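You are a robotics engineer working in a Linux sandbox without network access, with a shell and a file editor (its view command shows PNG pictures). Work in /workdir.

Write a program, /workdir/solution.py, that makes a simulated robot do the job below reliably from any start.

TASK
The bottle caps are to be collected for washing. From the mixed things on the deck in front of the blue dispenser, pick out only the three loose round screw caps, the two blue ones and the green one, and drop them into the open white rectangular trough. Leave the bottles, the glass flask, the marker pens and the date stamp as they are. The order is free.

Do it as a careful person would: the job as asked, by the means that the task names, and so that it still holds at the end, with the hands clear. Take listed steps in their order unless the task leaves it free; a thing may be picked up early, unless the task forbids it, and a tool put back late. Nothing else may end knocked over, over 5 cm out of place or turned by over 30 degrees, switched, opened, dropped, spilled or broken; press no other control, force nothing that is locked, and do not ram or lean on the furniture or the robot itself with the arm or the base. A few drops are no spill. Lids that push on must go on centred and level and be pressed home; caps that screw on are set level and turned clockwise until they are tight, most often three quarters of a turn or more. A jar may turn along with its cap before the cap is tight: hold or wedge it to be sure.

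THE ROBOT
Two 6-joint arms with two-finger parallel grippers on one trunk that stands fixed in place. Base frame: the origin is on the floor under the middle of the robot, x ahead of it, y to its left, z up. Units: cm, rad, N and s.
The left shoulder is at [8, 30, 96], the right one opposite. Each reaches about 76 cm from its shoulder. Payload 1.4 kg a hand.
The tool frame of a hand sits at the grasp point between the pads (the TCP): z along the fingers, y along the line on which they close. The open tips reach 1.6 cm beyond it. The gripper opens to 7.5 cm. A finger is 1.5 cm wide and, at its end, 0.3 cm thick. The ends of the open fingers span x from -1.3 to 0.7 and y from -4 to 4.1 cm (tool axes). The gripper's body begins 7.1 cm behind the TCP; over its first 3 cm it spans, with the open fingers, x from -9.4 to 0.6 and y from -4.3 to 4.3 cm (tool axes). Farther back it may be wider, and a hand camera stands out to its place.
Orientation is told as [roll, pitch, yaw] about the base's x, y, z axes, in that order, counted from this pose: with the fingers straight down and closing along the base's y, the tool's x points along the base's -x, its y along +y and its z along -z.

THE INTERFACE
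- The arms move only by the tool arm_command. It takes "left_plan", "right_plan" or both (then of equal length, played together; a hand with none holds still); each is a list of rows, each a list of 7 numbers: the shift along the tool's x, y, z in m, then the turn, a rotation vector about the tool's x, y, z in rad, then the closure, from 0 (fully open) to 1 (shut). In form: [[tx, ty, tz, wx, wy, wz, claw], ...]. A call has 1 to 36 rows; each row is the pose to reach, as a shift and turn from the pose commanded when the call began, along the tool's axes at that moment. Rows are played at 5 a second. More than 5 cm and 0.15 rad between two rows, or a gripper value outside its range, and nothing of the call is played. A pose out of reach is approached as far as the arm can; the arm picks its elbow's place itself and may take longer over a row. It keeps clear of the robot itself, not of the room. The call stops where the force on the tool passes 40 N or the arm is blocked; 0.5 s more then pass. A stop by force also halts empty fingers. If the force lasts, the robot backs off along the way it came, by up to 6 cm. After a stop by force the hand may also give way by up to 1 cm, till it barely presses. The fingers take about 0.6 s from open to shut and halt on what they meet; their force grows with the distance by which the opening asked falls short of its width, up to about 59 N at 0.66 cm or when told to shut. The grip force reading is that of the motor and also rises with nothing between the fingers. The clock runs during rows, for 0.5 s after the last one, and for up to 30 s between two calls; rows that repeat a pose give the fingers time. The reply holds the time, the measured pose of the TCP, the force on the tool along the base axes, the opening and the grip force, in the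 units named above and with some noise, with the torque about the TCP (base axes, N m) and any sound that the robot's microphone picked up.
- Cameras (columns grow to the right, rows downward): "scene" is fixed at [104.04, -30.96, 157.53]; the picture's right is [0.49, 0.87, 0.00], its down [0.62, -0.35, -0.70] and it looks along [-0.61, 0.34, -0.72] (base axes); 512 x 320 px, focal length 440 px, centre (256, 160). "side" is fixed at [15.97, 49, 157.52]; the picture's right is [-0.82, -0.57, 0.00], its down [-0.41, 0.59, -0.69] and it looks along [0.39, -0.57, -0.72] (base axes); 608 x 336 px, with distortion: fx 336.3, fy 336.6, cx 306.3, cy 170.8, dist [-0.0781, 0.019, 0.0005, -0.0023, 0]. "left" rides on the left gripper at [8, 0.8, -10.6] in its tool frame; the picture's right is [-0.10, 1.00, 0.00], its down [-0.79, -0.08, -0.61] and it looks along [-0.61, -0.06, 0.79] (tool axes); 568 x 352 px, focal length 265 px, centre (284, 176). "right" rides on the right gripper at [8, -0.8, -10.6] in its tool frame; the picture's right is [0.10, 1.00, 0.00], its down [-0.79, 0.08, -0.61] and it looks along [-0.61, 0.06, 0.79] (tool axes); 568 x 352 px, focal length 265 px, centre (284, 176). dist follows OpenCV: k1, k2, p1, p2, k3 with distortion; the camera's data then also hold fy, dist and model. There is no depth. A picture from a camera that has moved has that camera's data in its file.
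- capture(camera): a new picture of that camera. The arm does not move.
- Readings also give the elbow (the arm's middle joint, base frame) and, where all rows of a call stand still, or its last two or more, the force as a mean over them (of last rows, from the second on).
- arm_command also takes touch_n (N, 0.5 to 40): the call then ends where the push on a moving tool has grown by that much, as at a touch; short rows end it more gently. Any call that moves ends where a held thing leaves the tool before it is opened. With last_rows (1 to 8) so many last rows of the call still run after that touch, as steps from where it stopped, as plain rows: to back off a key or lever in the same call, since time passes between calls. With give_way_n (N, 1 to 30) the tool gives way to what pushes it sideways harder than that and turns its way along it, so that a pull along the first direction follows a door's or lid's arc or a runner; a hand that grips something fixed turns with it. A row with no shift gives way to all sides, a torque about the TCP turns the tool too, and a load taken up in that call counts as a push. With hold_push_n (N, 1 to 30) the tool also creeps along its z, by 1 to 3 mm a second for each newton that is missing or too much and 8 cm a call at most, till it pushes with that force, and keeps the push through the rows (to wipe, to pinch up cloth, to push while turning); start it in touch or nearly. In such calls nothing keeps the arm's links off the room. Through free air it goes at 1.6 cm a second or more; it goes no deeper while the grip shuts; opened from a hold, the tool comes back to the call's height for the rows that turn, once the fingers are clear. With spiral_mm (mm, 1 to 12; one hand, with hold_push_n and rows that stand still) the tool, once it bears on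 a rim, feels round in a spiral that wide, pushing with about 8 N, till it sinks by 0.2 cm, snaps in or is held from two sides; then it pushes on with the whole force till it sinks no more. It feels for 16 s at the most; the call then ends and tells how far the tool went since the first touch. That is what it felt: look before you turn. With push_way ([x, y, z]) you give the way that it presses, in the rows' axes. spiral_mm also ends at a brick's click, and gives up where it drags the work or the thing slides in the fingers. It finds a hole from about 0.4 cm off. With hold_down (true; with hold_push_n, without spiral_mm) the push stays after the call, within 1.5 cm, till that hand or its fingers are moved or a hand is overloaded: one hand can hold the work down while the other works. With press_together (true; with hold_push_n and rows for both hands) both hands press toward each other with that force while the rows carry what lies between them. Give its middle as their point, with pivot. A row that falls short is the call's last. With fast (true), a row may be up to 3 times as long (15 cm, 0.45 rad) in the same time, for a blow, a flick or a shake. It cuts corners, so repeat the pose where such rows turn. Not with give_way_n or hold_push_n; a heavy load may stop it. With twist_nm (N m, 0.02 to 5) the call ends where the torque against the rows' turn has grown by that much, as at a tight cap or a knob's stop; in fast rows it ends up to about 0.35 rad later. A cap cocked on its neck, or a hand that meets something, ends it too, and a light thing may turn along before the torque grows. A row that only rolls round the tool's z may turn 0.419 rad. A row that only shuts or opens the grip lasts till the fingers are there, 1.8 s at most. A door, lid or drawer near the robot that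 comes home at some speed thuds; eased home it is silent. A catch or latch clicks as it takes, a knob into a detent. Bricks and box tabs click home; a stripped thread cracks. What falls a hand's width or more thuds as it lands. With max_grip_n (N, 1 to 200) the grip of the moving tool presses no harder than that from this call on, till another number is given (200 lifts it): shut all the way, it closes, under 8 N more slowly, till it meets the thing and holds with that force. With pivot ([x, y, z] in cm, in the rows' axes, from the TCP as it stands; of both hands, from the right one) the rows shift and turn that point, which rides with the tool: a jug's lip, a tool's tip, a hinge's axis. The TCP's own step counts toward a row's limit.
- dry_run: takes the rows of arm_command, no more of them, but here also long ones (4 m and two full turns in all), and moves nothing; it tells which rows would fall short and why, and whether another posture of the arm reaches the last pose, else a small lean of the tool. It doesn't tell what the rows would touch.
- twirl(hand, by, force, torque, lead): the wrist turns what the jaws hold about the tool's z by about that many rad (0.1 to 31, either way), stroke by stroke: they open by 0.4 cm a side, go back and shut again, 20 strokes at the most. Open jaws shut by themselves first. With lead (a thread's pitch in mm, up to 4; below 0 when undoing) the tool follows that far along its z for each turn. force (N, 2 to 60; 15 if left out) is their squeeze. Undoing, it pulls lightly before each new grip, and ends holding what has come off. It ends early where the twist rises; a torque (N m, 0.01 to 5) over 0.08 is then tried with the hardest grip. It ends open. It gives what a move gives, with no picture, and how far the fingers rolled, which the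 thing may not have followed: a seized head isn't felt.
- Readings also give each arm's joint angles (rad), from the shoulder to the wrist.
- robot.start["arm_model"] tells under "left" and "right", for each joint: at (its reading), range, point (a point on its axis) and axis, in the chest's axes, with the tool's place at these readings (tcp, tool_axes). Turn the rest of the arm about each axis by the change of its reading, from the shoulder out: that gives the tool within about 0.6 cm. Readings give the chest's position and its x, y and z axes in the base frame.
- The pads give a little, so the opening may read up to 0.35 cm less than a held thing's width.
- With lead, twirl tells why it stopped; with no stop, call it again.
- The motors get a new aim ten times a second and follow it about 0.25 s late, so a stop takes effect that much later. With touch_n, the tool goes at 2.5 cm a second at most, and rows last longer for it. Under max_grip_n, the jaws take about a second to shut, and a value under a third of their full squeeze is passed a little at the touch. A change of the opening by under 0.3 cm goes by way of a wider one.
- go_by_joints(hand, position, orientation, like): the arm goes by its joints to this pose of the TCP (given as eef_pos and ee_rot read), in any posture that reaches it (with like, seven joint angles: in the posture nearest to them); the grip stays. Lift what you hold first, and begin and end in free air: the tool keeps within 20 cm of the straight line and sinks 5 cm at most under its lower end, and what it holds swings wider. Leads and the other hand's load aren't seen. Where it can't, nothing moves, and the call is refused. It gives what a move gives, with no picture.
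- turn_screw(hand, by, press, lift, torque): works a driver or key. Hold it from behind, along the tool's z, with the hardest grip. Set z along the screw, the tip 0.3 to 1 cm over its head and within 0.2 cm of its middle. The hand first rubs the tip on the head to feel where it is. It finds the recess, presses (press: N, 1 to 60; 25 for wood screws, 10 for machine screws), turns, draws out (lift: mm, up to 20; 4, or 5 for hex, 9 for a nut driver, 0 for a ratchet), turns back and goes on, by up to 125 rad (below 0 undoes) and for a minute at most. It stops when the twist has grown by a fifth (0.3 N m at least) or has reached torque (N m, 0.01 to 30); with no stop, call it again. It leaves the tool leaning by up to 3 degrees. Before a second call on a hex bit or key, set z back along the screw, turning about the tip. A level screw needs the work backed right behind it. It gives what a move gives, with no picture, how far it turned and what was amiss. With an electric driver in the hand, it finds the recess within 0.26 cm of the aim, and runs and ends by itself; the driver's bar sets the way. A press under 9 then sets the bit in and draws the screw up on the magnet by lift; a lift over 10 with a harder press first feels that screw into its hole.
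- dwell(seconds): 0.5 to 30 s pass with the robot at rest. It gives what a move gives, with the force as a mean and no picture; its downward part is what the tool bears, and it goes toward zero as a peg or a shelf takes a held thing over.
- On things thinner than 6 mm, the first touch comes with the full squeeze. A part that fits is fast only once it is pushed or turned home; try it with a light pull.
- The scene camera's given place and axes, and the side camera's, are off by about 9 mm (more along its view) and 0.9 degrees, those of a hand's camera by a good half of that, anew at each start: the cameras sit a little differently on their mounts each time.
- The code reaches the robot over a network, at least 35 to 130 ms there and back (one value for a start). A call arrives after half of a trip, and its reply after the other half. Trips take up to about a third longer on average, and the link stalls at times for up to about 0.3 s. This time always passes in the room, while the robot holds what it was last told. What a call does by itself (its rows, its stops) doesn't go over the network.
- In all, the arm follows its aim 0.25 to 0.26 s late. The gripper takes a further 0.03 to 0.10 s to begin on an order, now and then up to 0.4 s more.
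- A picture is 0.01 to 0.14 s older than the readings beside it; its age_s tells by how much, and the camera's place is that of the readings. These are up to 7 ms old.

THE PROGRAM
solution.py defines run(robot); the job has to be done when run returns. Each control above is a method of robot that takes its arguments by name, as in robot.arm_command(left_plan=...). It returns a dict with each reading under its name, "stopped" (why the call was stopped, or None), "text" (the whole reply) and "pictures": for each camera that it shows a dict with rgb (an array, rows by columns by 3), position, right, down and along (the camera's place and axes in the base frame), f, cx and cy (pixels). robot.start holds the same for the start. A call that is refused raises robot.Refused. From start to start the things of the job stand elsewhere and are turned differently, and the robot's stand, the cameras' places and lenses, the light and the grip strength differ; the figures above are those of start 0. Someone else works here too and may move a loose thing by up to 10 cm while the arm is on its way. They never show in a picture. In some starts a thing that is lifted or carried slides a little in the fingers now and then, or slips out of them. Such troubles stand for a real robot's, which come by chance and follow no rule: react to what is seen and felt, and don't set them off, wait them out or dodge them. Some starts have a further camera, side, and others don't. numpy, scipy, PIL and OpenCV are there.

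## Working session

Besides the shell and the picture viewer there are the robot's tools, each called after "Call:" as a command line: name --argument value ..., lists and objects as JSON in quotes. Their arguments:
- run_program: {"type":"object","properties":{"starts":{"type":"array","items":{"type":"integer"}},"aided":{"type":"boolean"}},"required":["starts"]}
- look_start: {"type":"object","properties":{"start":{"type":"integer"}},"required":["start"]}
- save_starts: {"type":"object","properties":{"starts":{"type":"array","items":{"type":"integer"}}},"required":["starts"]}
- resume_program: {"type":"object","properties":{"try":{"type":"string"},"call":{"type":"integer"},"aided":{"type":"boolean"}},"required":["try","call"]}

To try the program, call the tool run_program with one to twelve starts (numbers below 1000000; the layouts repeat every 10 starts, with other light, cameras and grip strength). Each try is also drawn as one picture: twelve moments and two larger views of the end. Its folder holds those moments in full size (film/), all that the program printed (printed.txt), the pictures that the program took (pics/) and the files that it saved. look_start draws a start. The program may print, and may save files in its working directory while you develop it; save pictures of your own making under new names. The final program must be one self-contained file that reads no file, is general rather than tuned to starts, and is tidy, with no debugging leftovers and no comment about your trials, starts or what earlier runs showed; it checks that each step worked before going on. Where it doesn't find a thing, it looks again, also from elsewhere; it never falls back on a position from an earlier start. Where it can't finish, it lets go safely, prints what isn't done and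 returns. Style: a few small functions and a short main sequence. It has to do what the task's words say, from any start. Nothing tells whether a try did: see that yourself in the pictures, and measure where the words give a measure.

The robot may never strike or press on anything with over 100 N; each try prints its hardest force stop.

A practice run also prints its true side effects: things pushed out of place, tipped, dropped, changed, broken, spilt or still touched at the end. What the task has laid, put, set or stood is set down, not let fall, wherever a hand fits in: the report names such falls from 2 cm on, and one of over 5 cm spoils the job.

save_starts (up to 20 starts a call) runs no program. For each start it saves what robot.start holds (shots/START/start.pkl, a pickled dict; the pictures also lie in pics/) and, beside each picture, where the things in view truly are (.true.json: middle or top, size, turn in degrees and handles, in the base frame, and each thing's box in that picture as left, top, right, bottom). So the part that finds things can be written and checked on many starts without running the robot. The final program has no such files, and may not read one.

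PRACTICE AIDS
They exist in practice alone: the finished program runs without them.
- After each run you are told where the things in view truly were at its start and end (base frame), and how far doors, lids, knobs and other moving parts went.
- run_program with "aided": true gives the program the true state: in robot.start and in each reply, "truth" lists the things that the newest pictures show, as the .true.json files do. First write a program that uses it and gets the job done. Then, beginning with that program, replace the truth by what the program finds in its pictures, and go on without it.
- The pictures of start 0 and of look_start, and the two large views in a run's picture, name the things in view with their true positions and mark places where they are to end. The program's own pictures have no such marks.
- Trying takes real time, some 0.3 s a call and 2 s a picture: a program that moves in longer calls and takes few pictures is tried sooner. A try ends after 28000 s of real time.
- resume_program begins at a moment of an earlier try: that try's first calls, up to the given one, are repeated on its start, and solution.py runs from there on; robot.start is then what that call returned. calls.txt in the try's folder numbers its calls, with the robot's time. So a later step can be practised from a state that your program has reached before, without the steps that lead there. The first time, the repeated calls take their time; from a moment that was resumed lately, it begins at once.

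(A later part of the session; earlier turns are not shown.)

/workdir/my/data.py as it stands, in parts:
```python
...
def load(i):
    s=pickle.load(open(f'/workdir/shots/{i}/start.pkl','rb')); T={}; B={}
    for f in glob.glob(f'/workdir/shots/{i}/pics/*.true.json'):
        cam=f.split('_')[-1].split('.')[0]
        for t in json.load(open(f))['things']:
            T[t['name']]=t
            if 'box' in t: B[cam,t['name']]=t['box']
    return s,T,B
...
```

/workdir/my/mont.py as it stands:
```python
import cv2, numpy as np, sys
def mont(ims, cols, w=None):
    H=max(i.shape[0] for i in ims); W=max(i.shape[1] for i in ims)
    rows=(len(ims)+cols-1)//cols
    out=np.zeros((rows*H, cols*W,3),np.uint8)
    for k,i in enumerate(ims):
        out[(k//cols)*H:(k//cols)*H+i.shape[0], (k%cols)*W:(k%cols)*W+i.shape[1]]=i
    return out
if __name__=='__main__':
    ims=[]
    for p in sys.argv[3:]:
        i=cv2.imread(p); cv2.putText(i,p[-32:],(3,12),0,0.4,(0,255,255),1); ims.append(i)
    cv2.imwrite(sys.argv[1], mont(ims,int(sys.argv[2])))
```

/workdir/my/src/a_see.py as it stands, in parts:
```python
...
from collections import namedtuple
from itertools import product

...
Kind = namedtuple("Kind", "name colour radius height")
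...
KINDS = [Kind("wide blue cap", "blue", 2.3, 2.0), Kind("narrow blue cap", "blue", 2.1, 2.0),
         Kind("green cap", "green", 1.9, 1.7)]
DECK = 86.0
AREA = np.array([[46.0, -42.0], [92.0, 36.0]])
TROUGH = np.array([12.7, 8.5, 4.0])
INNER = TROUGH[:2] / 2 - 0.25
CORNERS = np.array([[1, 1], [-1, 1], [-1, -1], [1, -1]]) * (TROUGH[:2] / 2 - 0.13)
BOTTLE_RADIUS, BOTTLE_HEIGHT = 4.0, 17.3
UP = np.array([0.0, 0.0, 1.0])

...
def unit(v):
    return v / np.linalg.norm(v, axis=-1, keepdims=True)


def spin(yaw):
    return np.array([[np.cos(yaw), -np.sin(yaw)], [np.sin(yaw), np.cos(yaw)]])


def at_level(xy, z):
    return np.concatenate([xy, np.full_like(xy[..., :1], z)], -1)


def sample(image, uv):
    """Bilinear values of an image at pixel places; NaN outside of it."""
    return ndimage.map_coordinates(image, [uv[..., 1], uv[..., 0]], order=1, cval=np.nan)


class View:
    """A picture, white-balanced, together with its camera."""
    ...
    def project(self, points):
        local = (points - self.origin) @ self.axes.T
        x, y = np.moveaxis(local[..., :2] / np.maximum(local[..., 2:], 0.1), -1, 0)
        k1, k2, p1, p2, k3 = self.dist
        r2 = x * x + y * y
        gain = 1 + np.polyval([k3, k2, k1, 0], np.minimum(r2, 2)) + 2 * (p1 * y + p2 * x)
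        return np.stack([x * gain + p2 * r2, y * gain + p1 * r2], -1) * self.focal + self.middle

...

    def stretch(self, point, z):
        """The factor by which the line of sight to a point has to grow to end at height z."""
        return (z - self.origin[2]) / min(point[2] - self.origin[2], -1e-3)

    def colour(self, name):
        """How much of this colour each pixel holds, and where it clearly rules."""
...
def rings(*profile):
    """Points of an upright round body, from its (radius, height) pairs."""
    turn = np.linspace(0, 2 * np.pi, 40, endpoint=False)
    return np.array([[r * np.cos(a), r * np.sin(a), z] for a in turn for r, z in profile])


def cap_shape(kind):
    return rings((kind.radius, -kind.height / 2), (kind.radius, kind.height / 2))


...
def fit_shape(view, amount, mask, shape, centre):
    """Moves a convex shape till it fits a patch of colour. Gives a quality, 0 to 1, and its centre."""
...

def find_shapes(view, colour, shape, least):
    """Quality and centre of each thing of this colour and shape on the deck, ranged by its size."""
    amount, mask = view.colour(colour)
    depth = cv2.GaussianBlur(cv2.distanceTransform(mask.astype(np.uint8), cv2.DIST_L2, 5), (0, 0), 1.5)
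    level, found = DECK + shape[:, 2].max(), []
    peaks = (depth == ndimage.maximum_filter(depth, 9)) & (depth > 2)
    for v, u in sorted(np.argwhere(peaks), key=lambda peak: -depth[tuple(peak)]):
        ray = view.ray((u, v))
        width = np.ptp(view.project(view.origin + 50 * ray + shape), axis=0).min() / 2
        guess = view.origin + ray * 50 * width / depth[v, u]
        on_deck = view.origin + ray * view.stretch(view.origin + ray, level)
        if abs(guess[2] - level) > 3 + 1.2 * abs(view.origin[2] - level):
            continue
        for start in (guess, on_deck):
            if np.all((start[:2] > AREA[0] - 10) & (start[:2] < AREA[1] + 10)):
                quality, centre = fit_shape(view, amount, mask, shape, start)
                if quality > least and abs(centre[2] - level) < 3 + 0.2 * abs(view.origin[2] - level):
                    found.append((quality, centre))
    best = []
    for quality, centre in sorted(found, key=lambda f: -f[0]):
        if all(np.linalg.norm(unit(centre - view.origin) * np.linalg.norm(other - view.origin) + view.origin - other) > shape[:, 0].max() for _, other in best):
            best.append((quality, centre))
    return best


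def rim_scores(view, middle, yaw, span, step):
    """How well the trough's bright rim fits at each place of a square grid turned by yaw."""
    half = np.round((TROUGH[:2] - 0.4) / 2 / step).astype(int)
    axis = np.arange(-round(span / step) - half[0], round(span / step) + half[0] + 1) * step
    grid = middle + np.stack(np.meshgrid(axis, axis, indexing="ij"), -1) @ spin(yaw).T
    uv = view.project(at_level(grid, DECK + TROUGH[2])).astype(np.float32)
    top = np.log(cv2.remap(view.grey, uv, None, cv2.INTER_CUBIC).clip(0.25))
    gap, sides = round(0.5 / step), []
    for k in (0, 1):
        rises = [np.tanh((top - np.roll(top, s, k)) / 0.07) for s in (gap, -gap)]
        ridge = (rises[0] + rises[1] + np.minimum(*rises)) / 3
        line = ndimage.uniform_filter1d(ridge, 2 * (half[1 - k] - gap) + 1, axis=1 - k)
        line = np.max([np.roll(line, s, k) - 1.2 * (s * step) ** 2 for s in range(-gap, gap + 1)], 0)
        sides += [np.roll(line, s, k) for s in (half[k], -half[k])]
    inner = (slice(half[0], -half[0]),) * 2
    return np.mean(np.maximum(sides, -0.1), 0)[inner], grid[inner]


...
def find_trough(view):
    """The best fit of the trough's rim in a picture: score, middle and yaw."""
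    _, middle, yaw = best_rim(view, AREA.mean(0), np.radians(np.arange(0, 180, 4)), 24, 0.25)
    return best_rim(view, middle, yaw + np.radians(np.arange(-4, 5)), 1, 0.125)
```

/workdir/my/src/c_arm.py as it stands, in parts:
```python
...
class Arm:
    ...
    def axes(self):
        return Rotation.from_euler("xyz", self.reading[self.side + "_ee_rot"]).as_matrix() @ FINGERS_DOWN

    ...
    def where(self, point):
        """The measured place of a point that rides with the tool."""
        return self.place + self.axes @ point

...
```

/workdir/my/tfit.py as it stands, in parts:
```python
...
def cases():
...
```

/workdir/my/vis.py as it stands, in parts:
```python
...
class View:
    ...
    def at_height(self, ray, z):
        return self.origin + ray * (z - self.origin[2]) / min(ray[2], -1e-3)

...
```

Call:
run_program --starts '[4,16,27,30,3,5]' --aided true

```text
start 4: the program ran to its end; ended at 49 s after 34 calls; force stops 0; side effects: none; picture: runs/012_start4/film.png
truly, at the start (base frame, cm): wide blue screw cap middle [68.0, 6.0, 87.0], turned 0.0 degrees; white reagent trough middle [71.8, -11.1, 88.0], turned 81.0 degrees; narrow blue screw cap middle [62.0, -4.0, 87.0], turned 0.0 degrees; sterile water bottle cap middle [73.0, -23.0, 86.8], turned 0.0 degrees; blue marker pen middle [62.0, -39.8, 86.9], turned 10.0 degrees; blue marker cap middle [62.9, -44.9, 86.9], turned 10.0 degrees; blue bottle middle [71.1, 18.4, 94.6], turned 94.0 degrees; black marker cap middle [80.2, -21.6, 86.9], turned 20.0 degrees; black marker pen middle [82.0, -26.5, 86.9], turned 20.0 degrees
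truly, at the end (base frame, cm): wide blue screw cap middle [68.0, 6.0, 87.0], turned 0.0 degrees; white reagent trough middle [71.8, -11.1, 88.0], turned 81.0 degrees; narrow blue screw cap middle [62.0, -4.0, 87.0], turned 0.0 degrees; sterile water bottle cap middle [73.0, -23.0, 86.8], turned 0.0 degrees; blue marker pen middle [62.0, -39.8, 86.9], turned 10.0 degrees; blue marker cap middle [62.9, -44.9, 86.9], turned 10.0 degrees; blue bottle middle [71.1, 18.4, 94.6], turned 94.0 degrees
left 46 lean 0.6 [-0.11  0.31  0.05] [array([-0.1 , -0.08,  0.55])] 1 17.3
left 52 lean 0.74 [0.04 0.25 0.08] [array([-0.1 , -0.08,  0.55])] 1 19.8
left 54 lean 0.66 [-0.    0.17  0.39] [array([-0.09, -0.1 ,  0.5 ])] 2 22.3
right 46 lean 0.6 [-0.08 -0.21  0.15] [array([-0.82, -0.33,  1.72])] 1 35.3
right 52 lean 0.75 [-0.05 -0.01  0.03] [array([-0.82, -0.33,  1.72])] 1 37.8
right 54 lean 0.66 [-0.15 -0.07  0.55] [array([-0.53, -0.21,  0.96])] 2 40.2

start 16: the program ran to its end; ended at 48 s after 34 calls; force stops 0; side effects: none; picture: runs/012_start16/film.png
truly, at the start (base frame, cm): wide blue screw cap middle [68.0, 11.0, 87.0], turned 0.0 degrees; white reagent trough middle [73.2, -4.1, 88.0], turned -119.0 degrees; narrow blue screw cap middle [62.0, 1.0, 87.0], turned 0.0 degrees; sterile water bottle cap middle [73.0, -18.0, 86.8], turned 0.0 degrees; blue marker pen middle [62.0, -34.8, 86.9], turned 10.0 degrees; blue marker cap middle [62.9, -39.9, 86.9], turned 10.0 degrees; blue bottle middle [74.1, 28.7, 94.6], turned 82.0 degrees; black marker cap middle [80.2, -16.6, 86.9], turned 20.0 degrees; black marker pen middle [82.0, -21.5, 86.9], turned 20.0 degrees
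truly, at the end (base frame, cm): wide blue screw cap middle [68.0, 11.0, 87.0], turned 0.0 degrees; white reagent trough middle [73.2, -4.1, 88.0], turned -119.0 degrees; narrow blue screw cap middle [62.0, 1.0, 87.0], turned 0.0 degrees; sterile water bottle cap middle [73.0, -18.0, 86.8], turned 0.0 degrees; blue marker pen middle [62.0, -34.8, 86.9], turned 10.0 degrees; blue marker cap middle [62.9, -39.9, 86.9], turned 10.0 degrees; blue bottle middle [74.1, 28.7, 94.6], turned 82.0 degrees
left 46 lean 0.6 [-0.12  0.19  0.09] [array([-0.49, -0.24,  0.61])] 1 17.0
left 52 lean 0.76 [-0.12  0.03  0.34] [array([ 0.34,  0.28, -0.93])] 2 19.4
left 54 lean 0.67 [-0.09  0.06  0.46] [array([-0.57, -0.24,  0.66])] 3 21.9
right 46 lean 0.6 [ 0.14 -0.19  0.22] [array([-0.17, -0.04, -0.38])] 1 34.6
right 52 lean 0.75 [ 0.13 -0.16  0.22] [array([-0.61, -0.26,  0.46])] 2 37.0
right 54 lean 0.66 [-0.02 -0.15  0.3 ] [array([-0.13, -0.08, -0.41])] 3 39.4

start 27: the program ran to its end; ended at 48 s after 34 calls; force stops 0; side effects: none; picture: runs/012_start27/film.png
truly, at the start (base frame, cm): wide blue screw cap middle [68.0, 6.0, 87.0], turned 0.0 degrees; white reagent trough middle [74.0, -6.8, 88.0], turned -150.0 degrees; narrow blue screw cap middle [62.0, -4.0, 87.0], turned 0.0 degrees; sterile water bottle cap middle [73.0, -23.0, 86.8], turned 0.0 degrees; blue marker pen middle [62.0, -39.8, 86.9], turned 10.0 degrees; blue marker cap middle [62.9, -44.9, 86.9], turned 10.0 degrees; blue bottle middle [75.2, 23.6, 94.6], turned 155.0 degrees; black marker cap middle [80.2, -21.6, 86.9], turned 20.0 degrees; small blue-capped bottle middle [80.9, 34.6, 90.6], turned 127.0 degrees; black marker pen middle [82.0, -26.5, 86.9], turned 20.0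 degrees
truly, at the end (base frame, cm): wide blue screw cap middle [68.0, 6.0, 87.0], turned 0.0 degrees; white reagent trough middle [74.0, -6.8, 88.0], turned -150.0 degrees; narrow blue screw cap middle [62.0, -4.0, 87.0], turned 0.0 degrees; sterile water bottle cap middle [73.0, -23.0, 86.8], turned 0.0 degrees; blue marker pen middle [62.0, -39.8, 86.9], turned 10.0 degrees; blue marker cap middle [62.9, -44.9, 86.9], turned 10.0 degrees; blue bottle middle [75.2, 23.6, 94.6], turned 155.0 degrees
left 46 lean 0.6 [-0.1   0.12  0.21] [array([-0.58,  0.28,  1.15])] 1 17.1
left 52 lean 0.77 [0.07 0.07 0.53] [array([-0.51,  0.21,  1.09])] 2 19.5
left 54 lean 0.67 [-0.03  0.1   0.63] [array([-0.4 ,  0.28,  0.96])] 3 22.0
right 46 lean 0.6 [-0.13 -0.09  0.16] [array([-0.01,  0.21,  0.58])] 1 34.8
right 52 lean 0.76 [-0.13 -0.12  0.3 ] [array([-0.01,  0.21,  0.58])] 1 37.2
right 54 lean 0.66 [-0.04 -0.12  0.27] [array([0.09, 0.25, 0.4 ])] 2 39.6

start 30: the program ran to its end; ended at 47 s after 34 calls; force stops 0; side effects: none; picture: runs/012_start30/film.png
truly, at the start (base frame, cm): wide blue screw cap middle [63.0, 11.0, 87.0], turned 0.0 degrees; white reagent trough middle [66.7, -4.6, 88.0], turned -101.0 degrees; narrow blue screw cap middle [57.0, 1.0, 87.0], turned 0.0 degrees; sterile water bottle cap middle [68.0, -18.0, 86.8], turned 0.0 degrees; blue marker pen middle [57.0, -34.8, 86.9], turned 10.0 degrees; blue marker cap middle [57.9, -39.9, 86.9], turned 10.0 degrees; blue bottle middle [67.0, 25.4, 94.6], turned -99.0 degrees; black marker cap middle [75.2, -16.6, 86.9], turned 20.0 degrees; black marker pen middle [77.0, -21.5, 86.9], turned 20.0 degrees; tall glass flask middle [82.8, 27.7, 98.5], turned 0.0 degrees
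truly, at the end (base frame, cm): wide blue screw cap middle [63.0, 11.0, 87.0], turned 0.0 degrees; white reagent trough middle [66.7, -4.6, 88.0], turned -101.0 degrees; narrow blue screw cap middle [57.0, 1.0, 87.0], turned 0.0 degrees; sterile water bottle cap middle [68.0, -18.0, 86.8], turned 0.0 degrees; blue marker pen middle [57.0, -34.8, 86.9], turned 10.0 degrees; blue marker cap middle [57.9, -39.9, 86.9], turned 10.0 degrees; blue bottle middle [67.0, 25.4, 94.6], turned -99.0 degrees; black marker cap middle [75.2, -16.6, 86.9], turned 20.0 degrees
left 46 lean 0.6 [-0.05  0.28  0.23] [array([ 0.25, -0.24, -0.25])] 1 16.9
left 52 lean 0.71 [ 0.13 -0.11 -1.42] [array([ 0.52, -0.24, -0.22])] 2 19.2
left 54 lean 0.66 [-0.13 -0.    0.43] [array([ 0.27, -0.29, -0.27])] 3 21.6
right 46 lean 0.6 [-0.01 -0.17  0.17] [array([ 0.14,  0.37, -0.69])] 1 34.2
right 52 lean 0.76 [ 0.11 -0.1   0.31] [array([ 0.14,  0.37, -0.69])] 1 36.5
right 54 lean 0.67 [-0.2  -0.15  0.76] [array([-0.04,  0.42, -0.49])] 2 38.9

start 3: the program ran to its end; ended at 47 s after 34 calls; force stops 0; side effects: none; picture: runs/012_start3/film.png
truly, at the start (base frame, cm): wide blue screw cap middle [68.0, 16.0, 87.0], turned 0.0 degrees; white reagent trough middle [73.2, 0.6, 88.0], turned -156.0 degrees; narrow blue screw cap middle [62.0, 6.0, 87.0], turned 0.0 degrees; sterile water bottle cap middle [73.0, -13.0, 86.8], turned 0.0 degrees; blue marker pen middle [62.0, -29.8, 86.9], turned 10.0 degrees; blue marker cap middle [62.9, -34.9, 86.9], turned 10.0 degrees; blue bottle middle [71.1, 24.4, 94.6], turned 176.0 degrees; black marker pen middle [82.0, -16.5, 86.9], turned 20.0 degrees; black marker cap middle [80.2, -11.6, 86.9], turned 20.0 degrees
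truly, at the end (base frame, cm): wide blue screw cap middle [68.0, 16.0, 87.0], turned 0.0 degrees; white reagent trough middle [73.2, 0.6, 88.0], turned -156.0 degrees; narrow blue screw cap middle [62.0, 6.0, 87.0], turned 0.0 degrees; sterile water bottle cap middle [73.0, -13.0, 86.8], turned 0.0 degrees; blue marker pen middle [62.0, -29.8, 86.9], turned 10.0 degrees; blue marker cap middle [62.9, -34.9, 86.9], turned 10.0 degrees; blue bottle middle [71.1, 24.4, 94.6], turned 176.0 degrees
left 46 lean 0.61 [0.06 0.28 0.23] [array([-0.15, -0.82,  0.38])] 1 16.9
left 52 lean 0.76 [0.09 0.19 0.4 ] [array([-0.25, -0.84,  0.47])] 2 19.3
left 54 lean 0.66 [-0.04  0.15  0.4 ] [array([-0.09, -0.76,  0.17])] 3 21.6
right 46 lean 0.6 [-0.09 -0.17  0.27] [array([ 0.34,  0.12, -0.09])] 1 34.3
right 52 lean 0.76 [ 0.03 -0.18  0.74] [array([ 0.34,  0.12, -0.09])] 1 36.7
right 54 lean 0.66 [-0.1  -0.16  0.51] [array([ 0.34,  0.12, -0.09])] 1 39.0

start 5: the program ran to its end; ended at 48 s after 34 calls; force stops 0; side effects: none; picture: runs/012_start5/film.png
truly, at the start (base frame, cm): wide blue screw cap middle [63.0, 16.0, 87.0], turned 0.0 degrees; white reagent trough middle [68.4, 3.2, 88.0], turned 0.0 degrees; narrow blue screw cap middle [57.0, 6.0, 87.0], turned 0.0 degrees; sterile water bottle cap middle [68.0, -13.0, 86.8], turned 0.0 degrees; blue marker pen middle [57.0, -29.8, 86.9], turned 10.0 degrees; blue marker cap middle [57.9, -34.9, 86.9], turned 10.0 degrees; blue bottle middle [70.0, 25.1, 94.6], turned 36.0 degrees; small blue-capped bottle middle [72.8, 46.2, 90.6], turned -12.0 degrees; black marker pen middle [77.0, -16.5, 86.9], turned 20.0 degrees; black marker cap middle [75.2, -11.6, 86.9], turned 20.0 degrees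; tall glass flask middle [82.8, 32.7, 98.5], turned 0.0 degrees
truly, at the end (base frame, cm): wide blue screw cap middle [63.0, 16.0, 87.0], turned 0.0 degrees; white reagent trough middle [68.4, 3.2, 88.0], turned 0.0 degrees; narrow blue screw cap middle [57.0, 6.0, 87.0], turned 0.0 degrees; sterile water bottle cap middle [68.0, -13.0, 86.8], turned 0.0 degrees; blue marker pen middle [57.0, -29.8, 86.9], turned 10.0 degrees; blue marker cap middle [57.9, -34.9, 86.9], turned 10.0 degrees; blue bottle middle [70.0, 25.1, 94.6], turned 36.0 degrees; small blue-capped bottle middle [72.8, 46.2, 90.6], turned -12.0 degrees
left 46 lean 0.61 [-0.08  0.27  0.16] [array([ 0.47, -0.26, -0.32])] 1 17.1
left 52 lean 0.74 [ 0.2   0.1  -0.52] [array([ 0.45, -0.3 , -0.02])] 2 19.8
left 54 lean 0.67 [-0.06  0.19  0.62] [array([ 0.38, -0.23, -0.33])] 3 22.2
right 46 lean 0.6 [-0.09 -0.16  0.19] [] 0 35.0
right 52 lean 0.75 [ 0.01 -0.03 -0.09] [] 0 37.4
right 54 lean 0.65 [-0.07 -0.09  0.01] [array([0.64, 0.13, 0.47])] 1 39.9
```

```bash
cd /workdir && cat > my/z.py <<'EOF'
import sys,pickle,glob; sys.path.insert(0,'/workdir/my/src')
from a_see import *
from mont import mont
ims=[]
for s in (4,16,3):
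    L=pickle.load(open(f'runs/012_start{s}/log.pkl','rb'))
    for l in L[:1]+L[2:4]: ims.append(l['pic']['rgb'][...,::-1].copy())
cv2.imwrite('my/a.png',mont(ims,3))
for f in sorted(glob.glob('runs/012_*/log.pkl')):
    for l in pickle.load(open(f,'rb')):
        v=View(l['pic']); v.origin=l['origin']; sc,m,y=find_trough(v); t=l['truth']['white reagent trough']
        print(f[9:-8],l['side'],l['tag'],'%.2f'%sc,(m-t['centre'][:2]).round(1),round((np.degrees(y)-t['yaw']+90)%180-90))
EOF
python3 my/z.py
```

```text
start16 left look46 0.57 [-1.2 -0.4] 4
start16 left look52 0.62 [-1.1 -0.5] 2
start16 left look54 0.64 [-0.8 -0.4] 3
start16 right look46 0.41 [4.4 2.3] 1
start16 right look52 0.43 [4.3 1.8] 0
start16 right look54 0.43 [3.9 1.8] 1
start27 left look46 0.21 [20.  16.6] -30
start27 left look52 0.34 [ 4.4 -4.3] 3
start27 left look54 0.46 [ 3.1 -3.5] 2
start27 right look46 0.59 [-2.5 -0.3] 0
start27 right look52 0.54 [-2.  -0.2] 1
start27 right look54 0.65 [-1.7 -0.3] 1
start3 left look46 0.59 [ 1.4 -2.3] 0
start3 left look52 0.66 [ 1.5 -2.2] -1
start3 left look54 0.61 [ 1.5 -1.9] 0
start3 right look46 0.73 [-1.1 -1. ] 1
start3 right look52 0.79 [-0.5 -0.9] 1
start3 right look54 0.78 [-0.6 -0.7] 2
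start30 left look46 0.30 [25.6 -4.3] 74
start30 left look52 0.31 [25.7  2.4] 86
start30 left look54 0.39 [ 3.7 -0.9] 89
start30 right look46 0.93 [-0.3 -0.1] 0
start30 right look52 0.47 [ 0.2 -0.1] 1
start30 right look54 0.90 [0.1 0.1] 1
start4 left look46 0.61 [-3.1  2.9] 2
start4 left look52 0.79 [-2.1  1.9] 1
start4 left look54 0.75 [-2.   2.1] 2
start4 right look46 0.81 [1.6 0.6] 1
start4 right look52 0.45 [1.8 0.4] 1
start4 right look54 0.80 [1.6 0.4] 1
start5 left look46 0.38 [ 2.2 -2.6] -3
start5 left look52 0.42 [ 7.4 -4.7] 89
start5 left look54 0.35 [-0.2 -3.9] 88
start5 right look46 0.81 [1.2 0.9] 1
start5 right look52 0.85 [1.  0.8] 1
start5 right look54 0.93 [-0.2  0. ] 0
```

View /workdir/my/a.png

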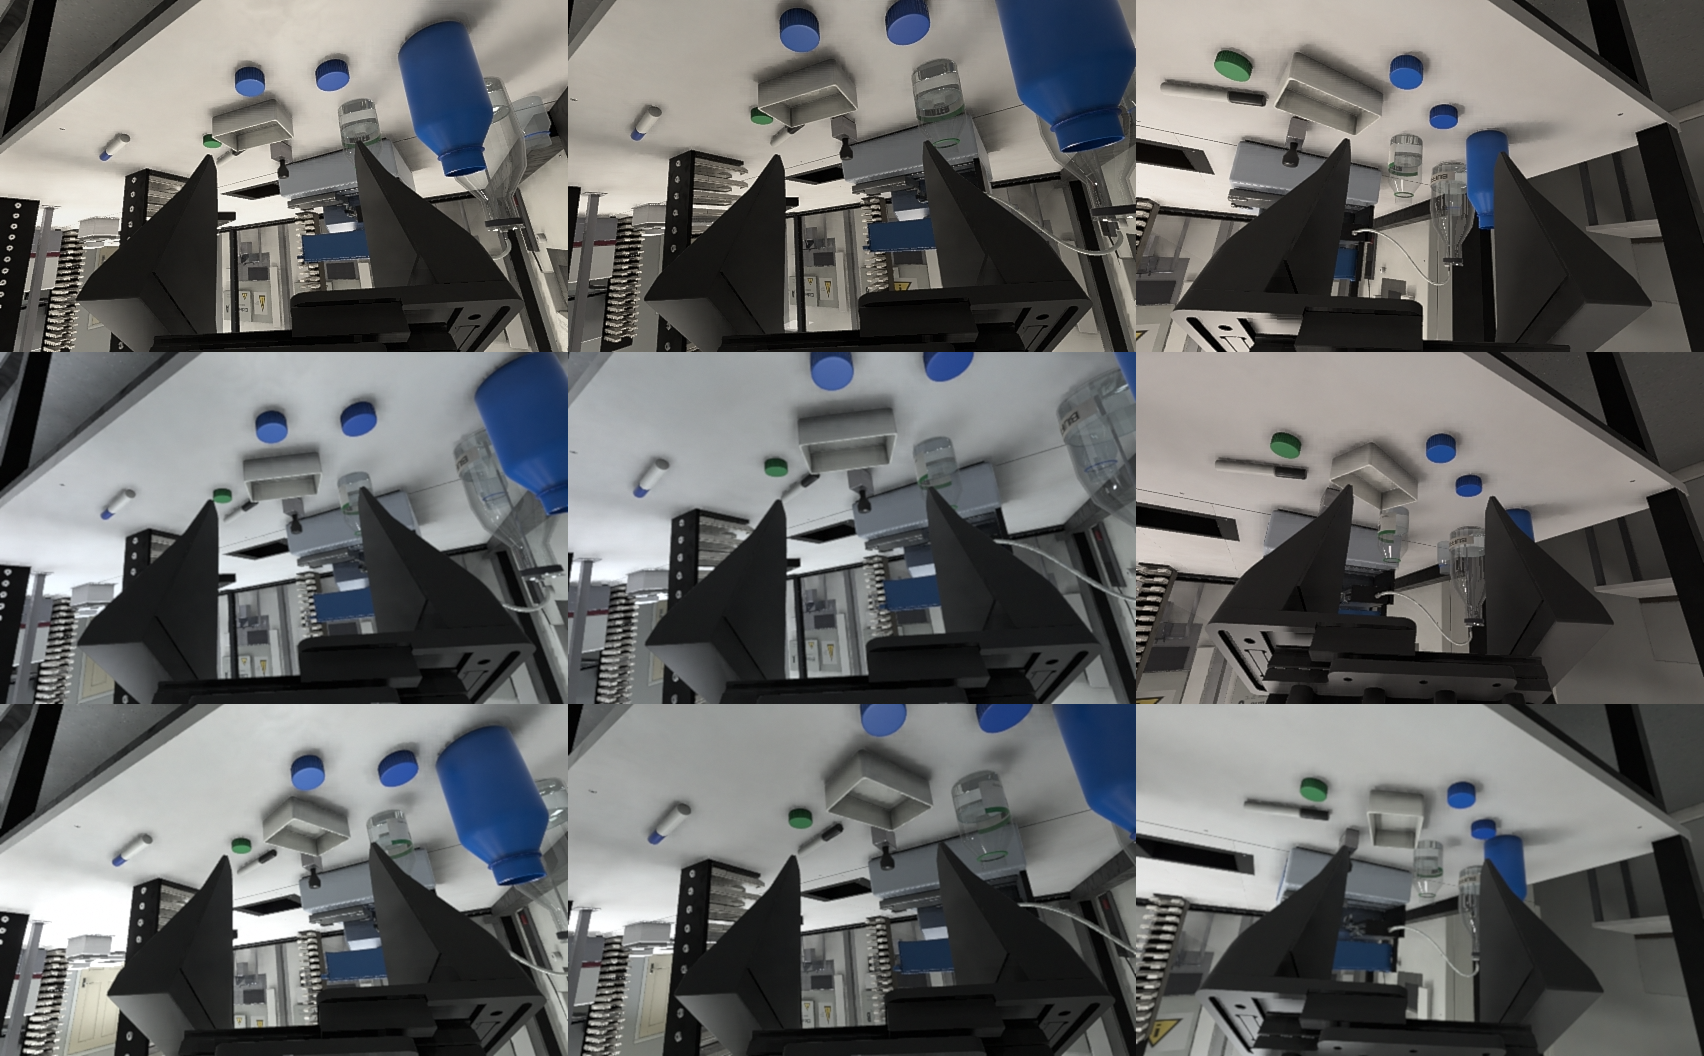

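```bash
cd /workdir && cat > my/z.py <<'EOF'
import sys,pickle,glob; sys.path.insert(0,'/workdir/my/src')
from a_see import *
cv2.setNumThreads(1)
np.set_printoptions(precision=1,suppress=True,linewidth=200)
h=BOTTLE_HEIGHT/2
BOT=rings((4,-h),(4,12-h),(2.1,h))
def one(a):
    f,l=a; t=l['truth']['white reagent trough']; R=[]
    for p in (-4,-2,0,2,4,6):
        v=View(l['pic']); M=Rotation.from_rotvec(l['axes'][:,1]*np.radians(p)).as_matrix()
        v.axes=v.axes@M.T; v.origin=l['place']+M@(v.origin-l['place']); R.append((*find_trough(v),p,v))
    sc,m,y,p,v=max(R,key=lambda r:r[0]); e=np.append(m-t['centre'][:2],0)
    out=f"{f[9:-8]} {l['side']} {l['tag']} {sc:.2f} p{p} {e[:2]} {round((np.degrees(y)-t['yaw']+90)%180-90)}"
    pl=lambda p,z:v.origin+(p-v.origin)*v.stretch(p,z)
    for col,sh,z in (('blue',cap_shape(Kind('','',2.2,2)),87),('green',cap_shape(KINDS[2]),86.85),('blue',BOT,94.6)):
        for q,c in find_shapes(v,col,sh,0.3):
            n=min(l['truth'].values(),key=lambda t:np.linalg.norm(pl(c,z)-e-t['centre']))
            out+=f" | {n['name'][:6]} {q:.2f} {(pl(c,z)-e-n['centre'])[:2]} {(c-e-n['centre'])[:2]}"
    return out
from multiprocessing import Pool
A=[(f,l) for f in sorted(glob.glob('runs/012_*/log.pkl')) for l in pickle.load(open(f,'rb')) if l['tag']=='look46']
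print('\n'.join(Pool(2).map(one,A)))
EOF
OMP_NUM_THREADS=1 OPENBLAS_NUM_THREADS=1 python3 my/z.py
```

```text
start16 left look46 0.57 p0 [-1.3 -0.2] 4 | wide b 1.00 [-0.5 -0.2] [ 0.5 -0.3] | narrow 1.00 [ 0.3 -0.3] [ 2.3 -1.5] | steril 0.94 [ 1.3 -1.3] [ 4.7 -4.6] | blue b 0.45 [-4.7 -2.3] [5.6 1. ]
start16 right look46 0.84 p4 [0.3 0.7] 3 | narrow 1.00 [-0.3 -0.2] [1.4 1. ] | wide b 1.00 [-0.9 -0.5] [-0.3  0. ] | steril 1.00 [ 1.1 -0.1] [ 1.9 -0.1]
start27 left look46 0.38 p6 [17.9 19.9] -30 | narrow 0.75 [-8.8  6.9] [-5.2  7.6]
start27 right look46 0.72 p-2 [0.  0.2] 0 | narrow 1.00 [ 0.1 -0. ] [1.7 0.7] | wide b 1.00 [0.4 0.4] [-0.2  0. ] | small  0.35 [19.2  8.2] [29.8 18. ] | steril 1.00 [-0.4  0.3] [ 2.5 -0.2]
start3 left look46 0.75 p2 [-0.5 -0.6] 1 | narrow 1.00 [0.3 0.2] [ 1.8 -0.4] | wide b 1.00 [0.2 0.1] [0.3 0.1] | steril 1.00 [-0.  -0.4] [ 3.8 -3.6] | blue b 0.69 [0.3 0. ] [1.4 0.3]
start3 right look46 0.75 p-2 [1.7 0.1] 1 | narrow 1.00 [-0.6 -0.3] [1.2 1.2] | wide b 0.81 [-0.6  0. ] [-1.4 -0.8] | steril 1.00 [ 0.3 -0.1] [2.3 0. ]
start30 left look46 0.86 p6 [-0.9 -0.6] 1 | wide b 1.00 [ 0.3 -0.2] [ 0.4 -0.2] | narrow 1.00 [ 0.5 -0.3] [ 1.8 -1.3] | steril 0.79 [-0.2  0.2] [ 2.9 -3.3] | blue b 0.62 [ 0.7 -0.3] [ 1.1 -0.1]
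start30 right look46 0.92 p0 [-0.3 -0.5] 1 | narrow 1.00 [ 0.3 -0.2] [2.3 1.3] | wide b 1.00 [-0.  -0.5] [0.8 0.3] | steril 1.00 [0.4 0.4] [2.8 0.3] | blue b 0.41 [-0.3 -1. ] [1.1 0.8]
start4 left look46 0.82 p-2 [-0.5  0.9] 2 | wide b 1.00 [-0.4 -0.2] [ 0.2 -0.4] | narrow 1.00 [ 0.2 -0.3] [ 2.2 -1.8] | steril 0.58 [ 0.7 -0.2] [ 4.2 -3.8] | blue b 0.71 [-1.2 -0.4] [ 1.  -0.2]
start4 right look46 0.86 p2 [-0.3 -0.1] 1 | narrow 1.00 [-0.4 -0.1] [0.9 0.5] | wide b 1.00 [-0.8 -0.2] [-0.8 -0.2] | steril 1.00 [ 0.5 -0.3] [ 1.1 -0.4] | blue b 0.38 [-1.2 -0.4] [-0.3  0.6]
start5 left look46 0.71 p4 [ 0.2 -1.5] -1 | wide b 1.00 [0.3 0.4] [-0.2  0.4] | narrow 1.00 [0.1 0.4] [ 0.9 -0. ] | steril 1.00 [-0.6 -0.1] [ 2.3 -2.9] | blue b 0.71 [1.  0.3] [1.1 0.3]
start5 right look46 0.81 p0 [1.2 0.9] 1 | narrow 1.00 [-0.3  0.2] [0.2 0.8] | wide b 1.00 [-0.   0.8] [-1.4 -0.8] | steril 1.00 [-0.3 -0.4] [ 0.9 -0.2] | wide b 0.34 [-2.1 -1. ] [6.3 9.3]
```

```bash
cd /workdir && python3 - <<'EOF'
s=open('my/src/a_see.py').read()
old=s[s.index("def find_shapes"):s.index("def rim_scores")]
new='''def find_shapes(view, colour, shape, least):
    """Centres of the things of this colour and shape on the deck, ranged by their size, best fit first."""
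    amount, mask = view.colour(colour)
    depth = cv2.GaussianBlur(cv2.distanceTransform(mask.astype(np.uint8), cv2.DIST_L2, 5), (0, 0), 1.5)
    level, fits = DECK + shape[:, 2].max(), []
    height = abs(view.origin[2] - level)
    for v, u in np.argwhere((depth == ndimage.maximum_filter(depth, 9)) & (depth > 2)):
        ray = view.ray((u, v))
        width = np.ptp(view.project(view.origin + 50 * ray + shape), axis=0).min() / 2
        by_size = view.origin + ray * 50 * width / depth[v, u]
        if abs(by_size[2] - level) < 3 + 1.2 * height:
            guesses = [g for g in (by_size, view.at_height(by_size, level)) if within(g - AREA_MIDDLE, AREA + 10)]
            fits += [fit_shape(view, amount, mask, shape, guess) for guess in guesses]
    found = []
    for quality, centre in sorted(fits, key=lambda fit: -fit[0]):
        line = unit(centre - view.origin)
        new = all(np.linalg.norm(np.cross(line, other - view.origin)) > 2 for other in found)
        if new and quality > least and abs(centre[2] - level) < 3 + 0.2 * height:
            found.append(centre)
    return found


'''
s=s.replace(old,new)
s=s.replace('''AREA = np.array([[46.0, -42.0], [92.0, 36.0]])
''','''AREA_MIDDLE, AREA = np.array([69.0, -3.0, DECK]), np.array([23.0, 39.0])
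''').replace("AREA.mean(0)","AREA_MIDDLE[:2]")
s=s.replace('''    def stretch(self, point, z):
        """The factor by which the line of sight to a point has to grow to end at height z."""
        return (z - self.origin[2]) / min(point[2] - self.origin[2], -1e-3)
''','''    def at_height(self, points, z):
        """Where the lines of sight to the points pass through height z."""
        lines = points - self.origin
        return self.origin + lines * (z - self.origin[2]) / np.minimum(lines[..., 2:], -1e-3)

    def turned(self, pivot, turn):
        other, matrix = copy(self), Rotation.from_rotvec(turn).as_matrix()
        other.origin, other.axes = pivot + matrix @ (self.origin - pivot), self.axes @ matrix.T
        return other
''')
s=s.replace('''def sample(image''','''def within(points, half):
    return np.all(np.abs(points[..., :2]) < half, -1)


def grid_of(*axes):
    return np.array(list(product(*axes)))


def sample(image''')
s=s.replace("from itertools","from copy import copy\nfrom itertools")
s=s.replace("BOTTLE_RADIUS, BOTTLE_HEIGHT = 4.0, 17.3\n","RIM = DECK + TROUGH[2]\nBOTTLE_RADIUS, BOTTLE_SHOULDER, BOTTLE_NECK, BOTTLE_HEIGHT = 4.0, 12.0, 2.1, 17.3\n").replace("at_level(grid, DECK + TROUGH[2])","at_level(grid, RIM)")
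s+='''

def ridge_map(view, ends):
    """How much each pixel looks like a bright line that runs as between these two pixels."""
    def shifted(image, by):
        return cv2.warpAffine(image, np.c_[np.eye(2), -by], image.shape[::-1], borderMode=cv2.BORDER_REPLICATE)

    along = unit(ends[1] - ends[0])
    smooth = sum(shifted(view.light, k * along) for k in range(-4, 5, 2)) / 5
    flank = np.maximum(*[shifted(smooth, k * along[::-1] * [1, -1]) for k in (3, -3)])
    return np.tanh((smooth - flank) / 0.1).clip(0)


def refit_trough(view, rim, yaw, pivot):
    """Fits the rim, with all six freedoms, near where it is expected in a picture from the hand.

    Gives a score and the rim's middle, with the hand's own tilt about the pivot taken out.
    """
    corners = at_level(CORNERS @ spin(yaw).T, 0)
    sides = [np.array([corners[k - 1], corners[k]]) for k in range(4)]
    maps = [ridge_map(view, view.project(rim + side)) for side in sides]
    points = np.vstack([np.linspace(*side, 22)[1:-1] for side in sides])
    which, last = np.repeat(range(4), 20), np.array(view.grey.shape[::-1]) - 1
    chance, spread = np.random.default_rng(0), np.array([1.0, 1.0, 1.0, 0.06, 0.06, 0.06])
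    poses = spread * chance.normal(size=(8000, 6))
    for blur in (4, 4, 3, 3, 2, 2, 1.5, 1.5, 1, 1, 0.5, 0.5):
        width = np.ones((2 * int(blur) + 1,) * 2)
        fields = np.array([cv2.GaussianBlur(cv2.dilate(m, width), (0, 0), blur) for m in maps])
        turns = Rotation.from_rotvec(-poses[:, 3:]).as_matrix()
        uv = np.rint(view.project(rim + poses[:, None, :3] + points @ turns)).astype(int)
        u, v = np.clip(uv, 0, last).T
        fits = np.where((u == uv.T[0]) & (v == uv.T[1]), fields[which[:, None], v, u], 0.25).mean(0)
        best = np.argsort(0.004 * ((poses / spread) ** 2).sum(1) - fits)[:200]
        a, b, c = poses[best][chance.integers(200, size=(3, 2000))]
        poses = np.vstack([poses[best], a + (b - c) / 2 + 0.017 * blur * spread * chance.normal(size=a.shape)])
    shift, turn = np.split(poses[:5].mean(0), 2)
    return fits[best[0]], pivot + Rotation.from_rotvec(-turn).apply(rim + shift - pivot)
'''
open('my/src/a_see.py','w').write(s)
EOF
cat > my/z.py <<'EOF'
import sys,pickle,glob,time; sys.path.insert(0,'/workdir/my/src')
import a_see as A, numpy as np, cv2, vis
cv2.setNumThreads(1)
np.set_printoptions(precision=2,suppress=True,linewidth=200)
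C=pickle.load(open('/tmp/cases.pkl','rb'))
def go(a):
  noise,seed=a; rng=np.random.default_rng(seed); E=[];S=[];T=[]; t0=time.time()
  for f,i,l,v0,off,err in C:
    if 'start7' in f and i>49: continue
    v=A.View(l['pic']); v.origin=v0.origin
    t=l['truth']['white reagent trough']; true=np.array(t['centre'])+[0,0,2]; yaw=np.radians(t['yaw'])
    cap=l['place']+l['axes']@off
    sc,p=A.refit_trough(v,true+err+rng.normal(size=3)*noise,yaw+rng.normal()*0.02,cap)
    E.append(cap-p-(np.array(l['truth'][l['name']]['centre'])-true)); S.append(sc); T.append(l['tag']=='carry9')
  E=np.array(E); n=np.linalg.norm(E,axis=1); T=np.array(T); S=np.array(S)
  print(a,'bias',np.median(E,0),'9:',np.percentile(n[T],[50,80,100]),'4:',np.percentile(n[~T],[50,80,100]),'good',np.percentile(S[n<1.1],[0,10,50]) if (n<1.1).any() else 0,'bad',np.sort(S[n>=1.1])[-8:],(n>=1.1).sum(),(time.time()-t0)/len(n),flush=True)
from multiprocessing import Pool
Pool(2).map(go,[([.5,.5,.4],0),([.5,.5,.4],1),([1,1,.7],0),([1,1,.7],1),([5,5,.5],0)],1)
EOF
OMP_NUM_THREADS=1 OPENBLAS_NUM_THREADS=1 python3 my/z.py
```

```text
([0.5, 0.5, 0.4], 0) bias [-0.08  0.02  0.1 ] 9: [0.35 0.59 2.91] 4: [0.3  0.57 0.85] good [0.38 0.46 0.59] bad [0.54 0.6 ] 2 0.5395616541306177
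([0.5, 0.5, 0.4], 1) bias [-0.07  0.06  0.1 ] 9: [0.38 0.61 1.62] 4: [0.25 0.53 0.83] good [0.38 0.46 0.59] bad [0.58] 1 0.5490434616804123
([1, 1, 0.7], 0) bias [-0.06  0.04  0.11] 9: [0.38 0.67 3.86] 4: [0.32 0.6  2.79] good [0.38 0.45 0.59] bad [0.54 0.56 0.6  0.73] 4 0.5922206044197083
([1, 1, 0.7], 1) bias [-0.06  0.06  0.11] 9: [0.44 0.74 2.97] 4: [0.26 0.55 0.93] good [0.4  0.47 0.59] bad [0.33 0.49 0.6 ] 3 0.5980306218067805
([5, 5, 0.5], 0) bias [-0.01 -0.03  0.02] 9: [ 2.1   6.57 10.93] 4: [ 2.35  9.18 13.35] good [0.37 0.44 0.54] bad [0.55 0.57 0.57 0.58 0.61 0.67 0.77 0.91] 25 0.48464906712373096
```

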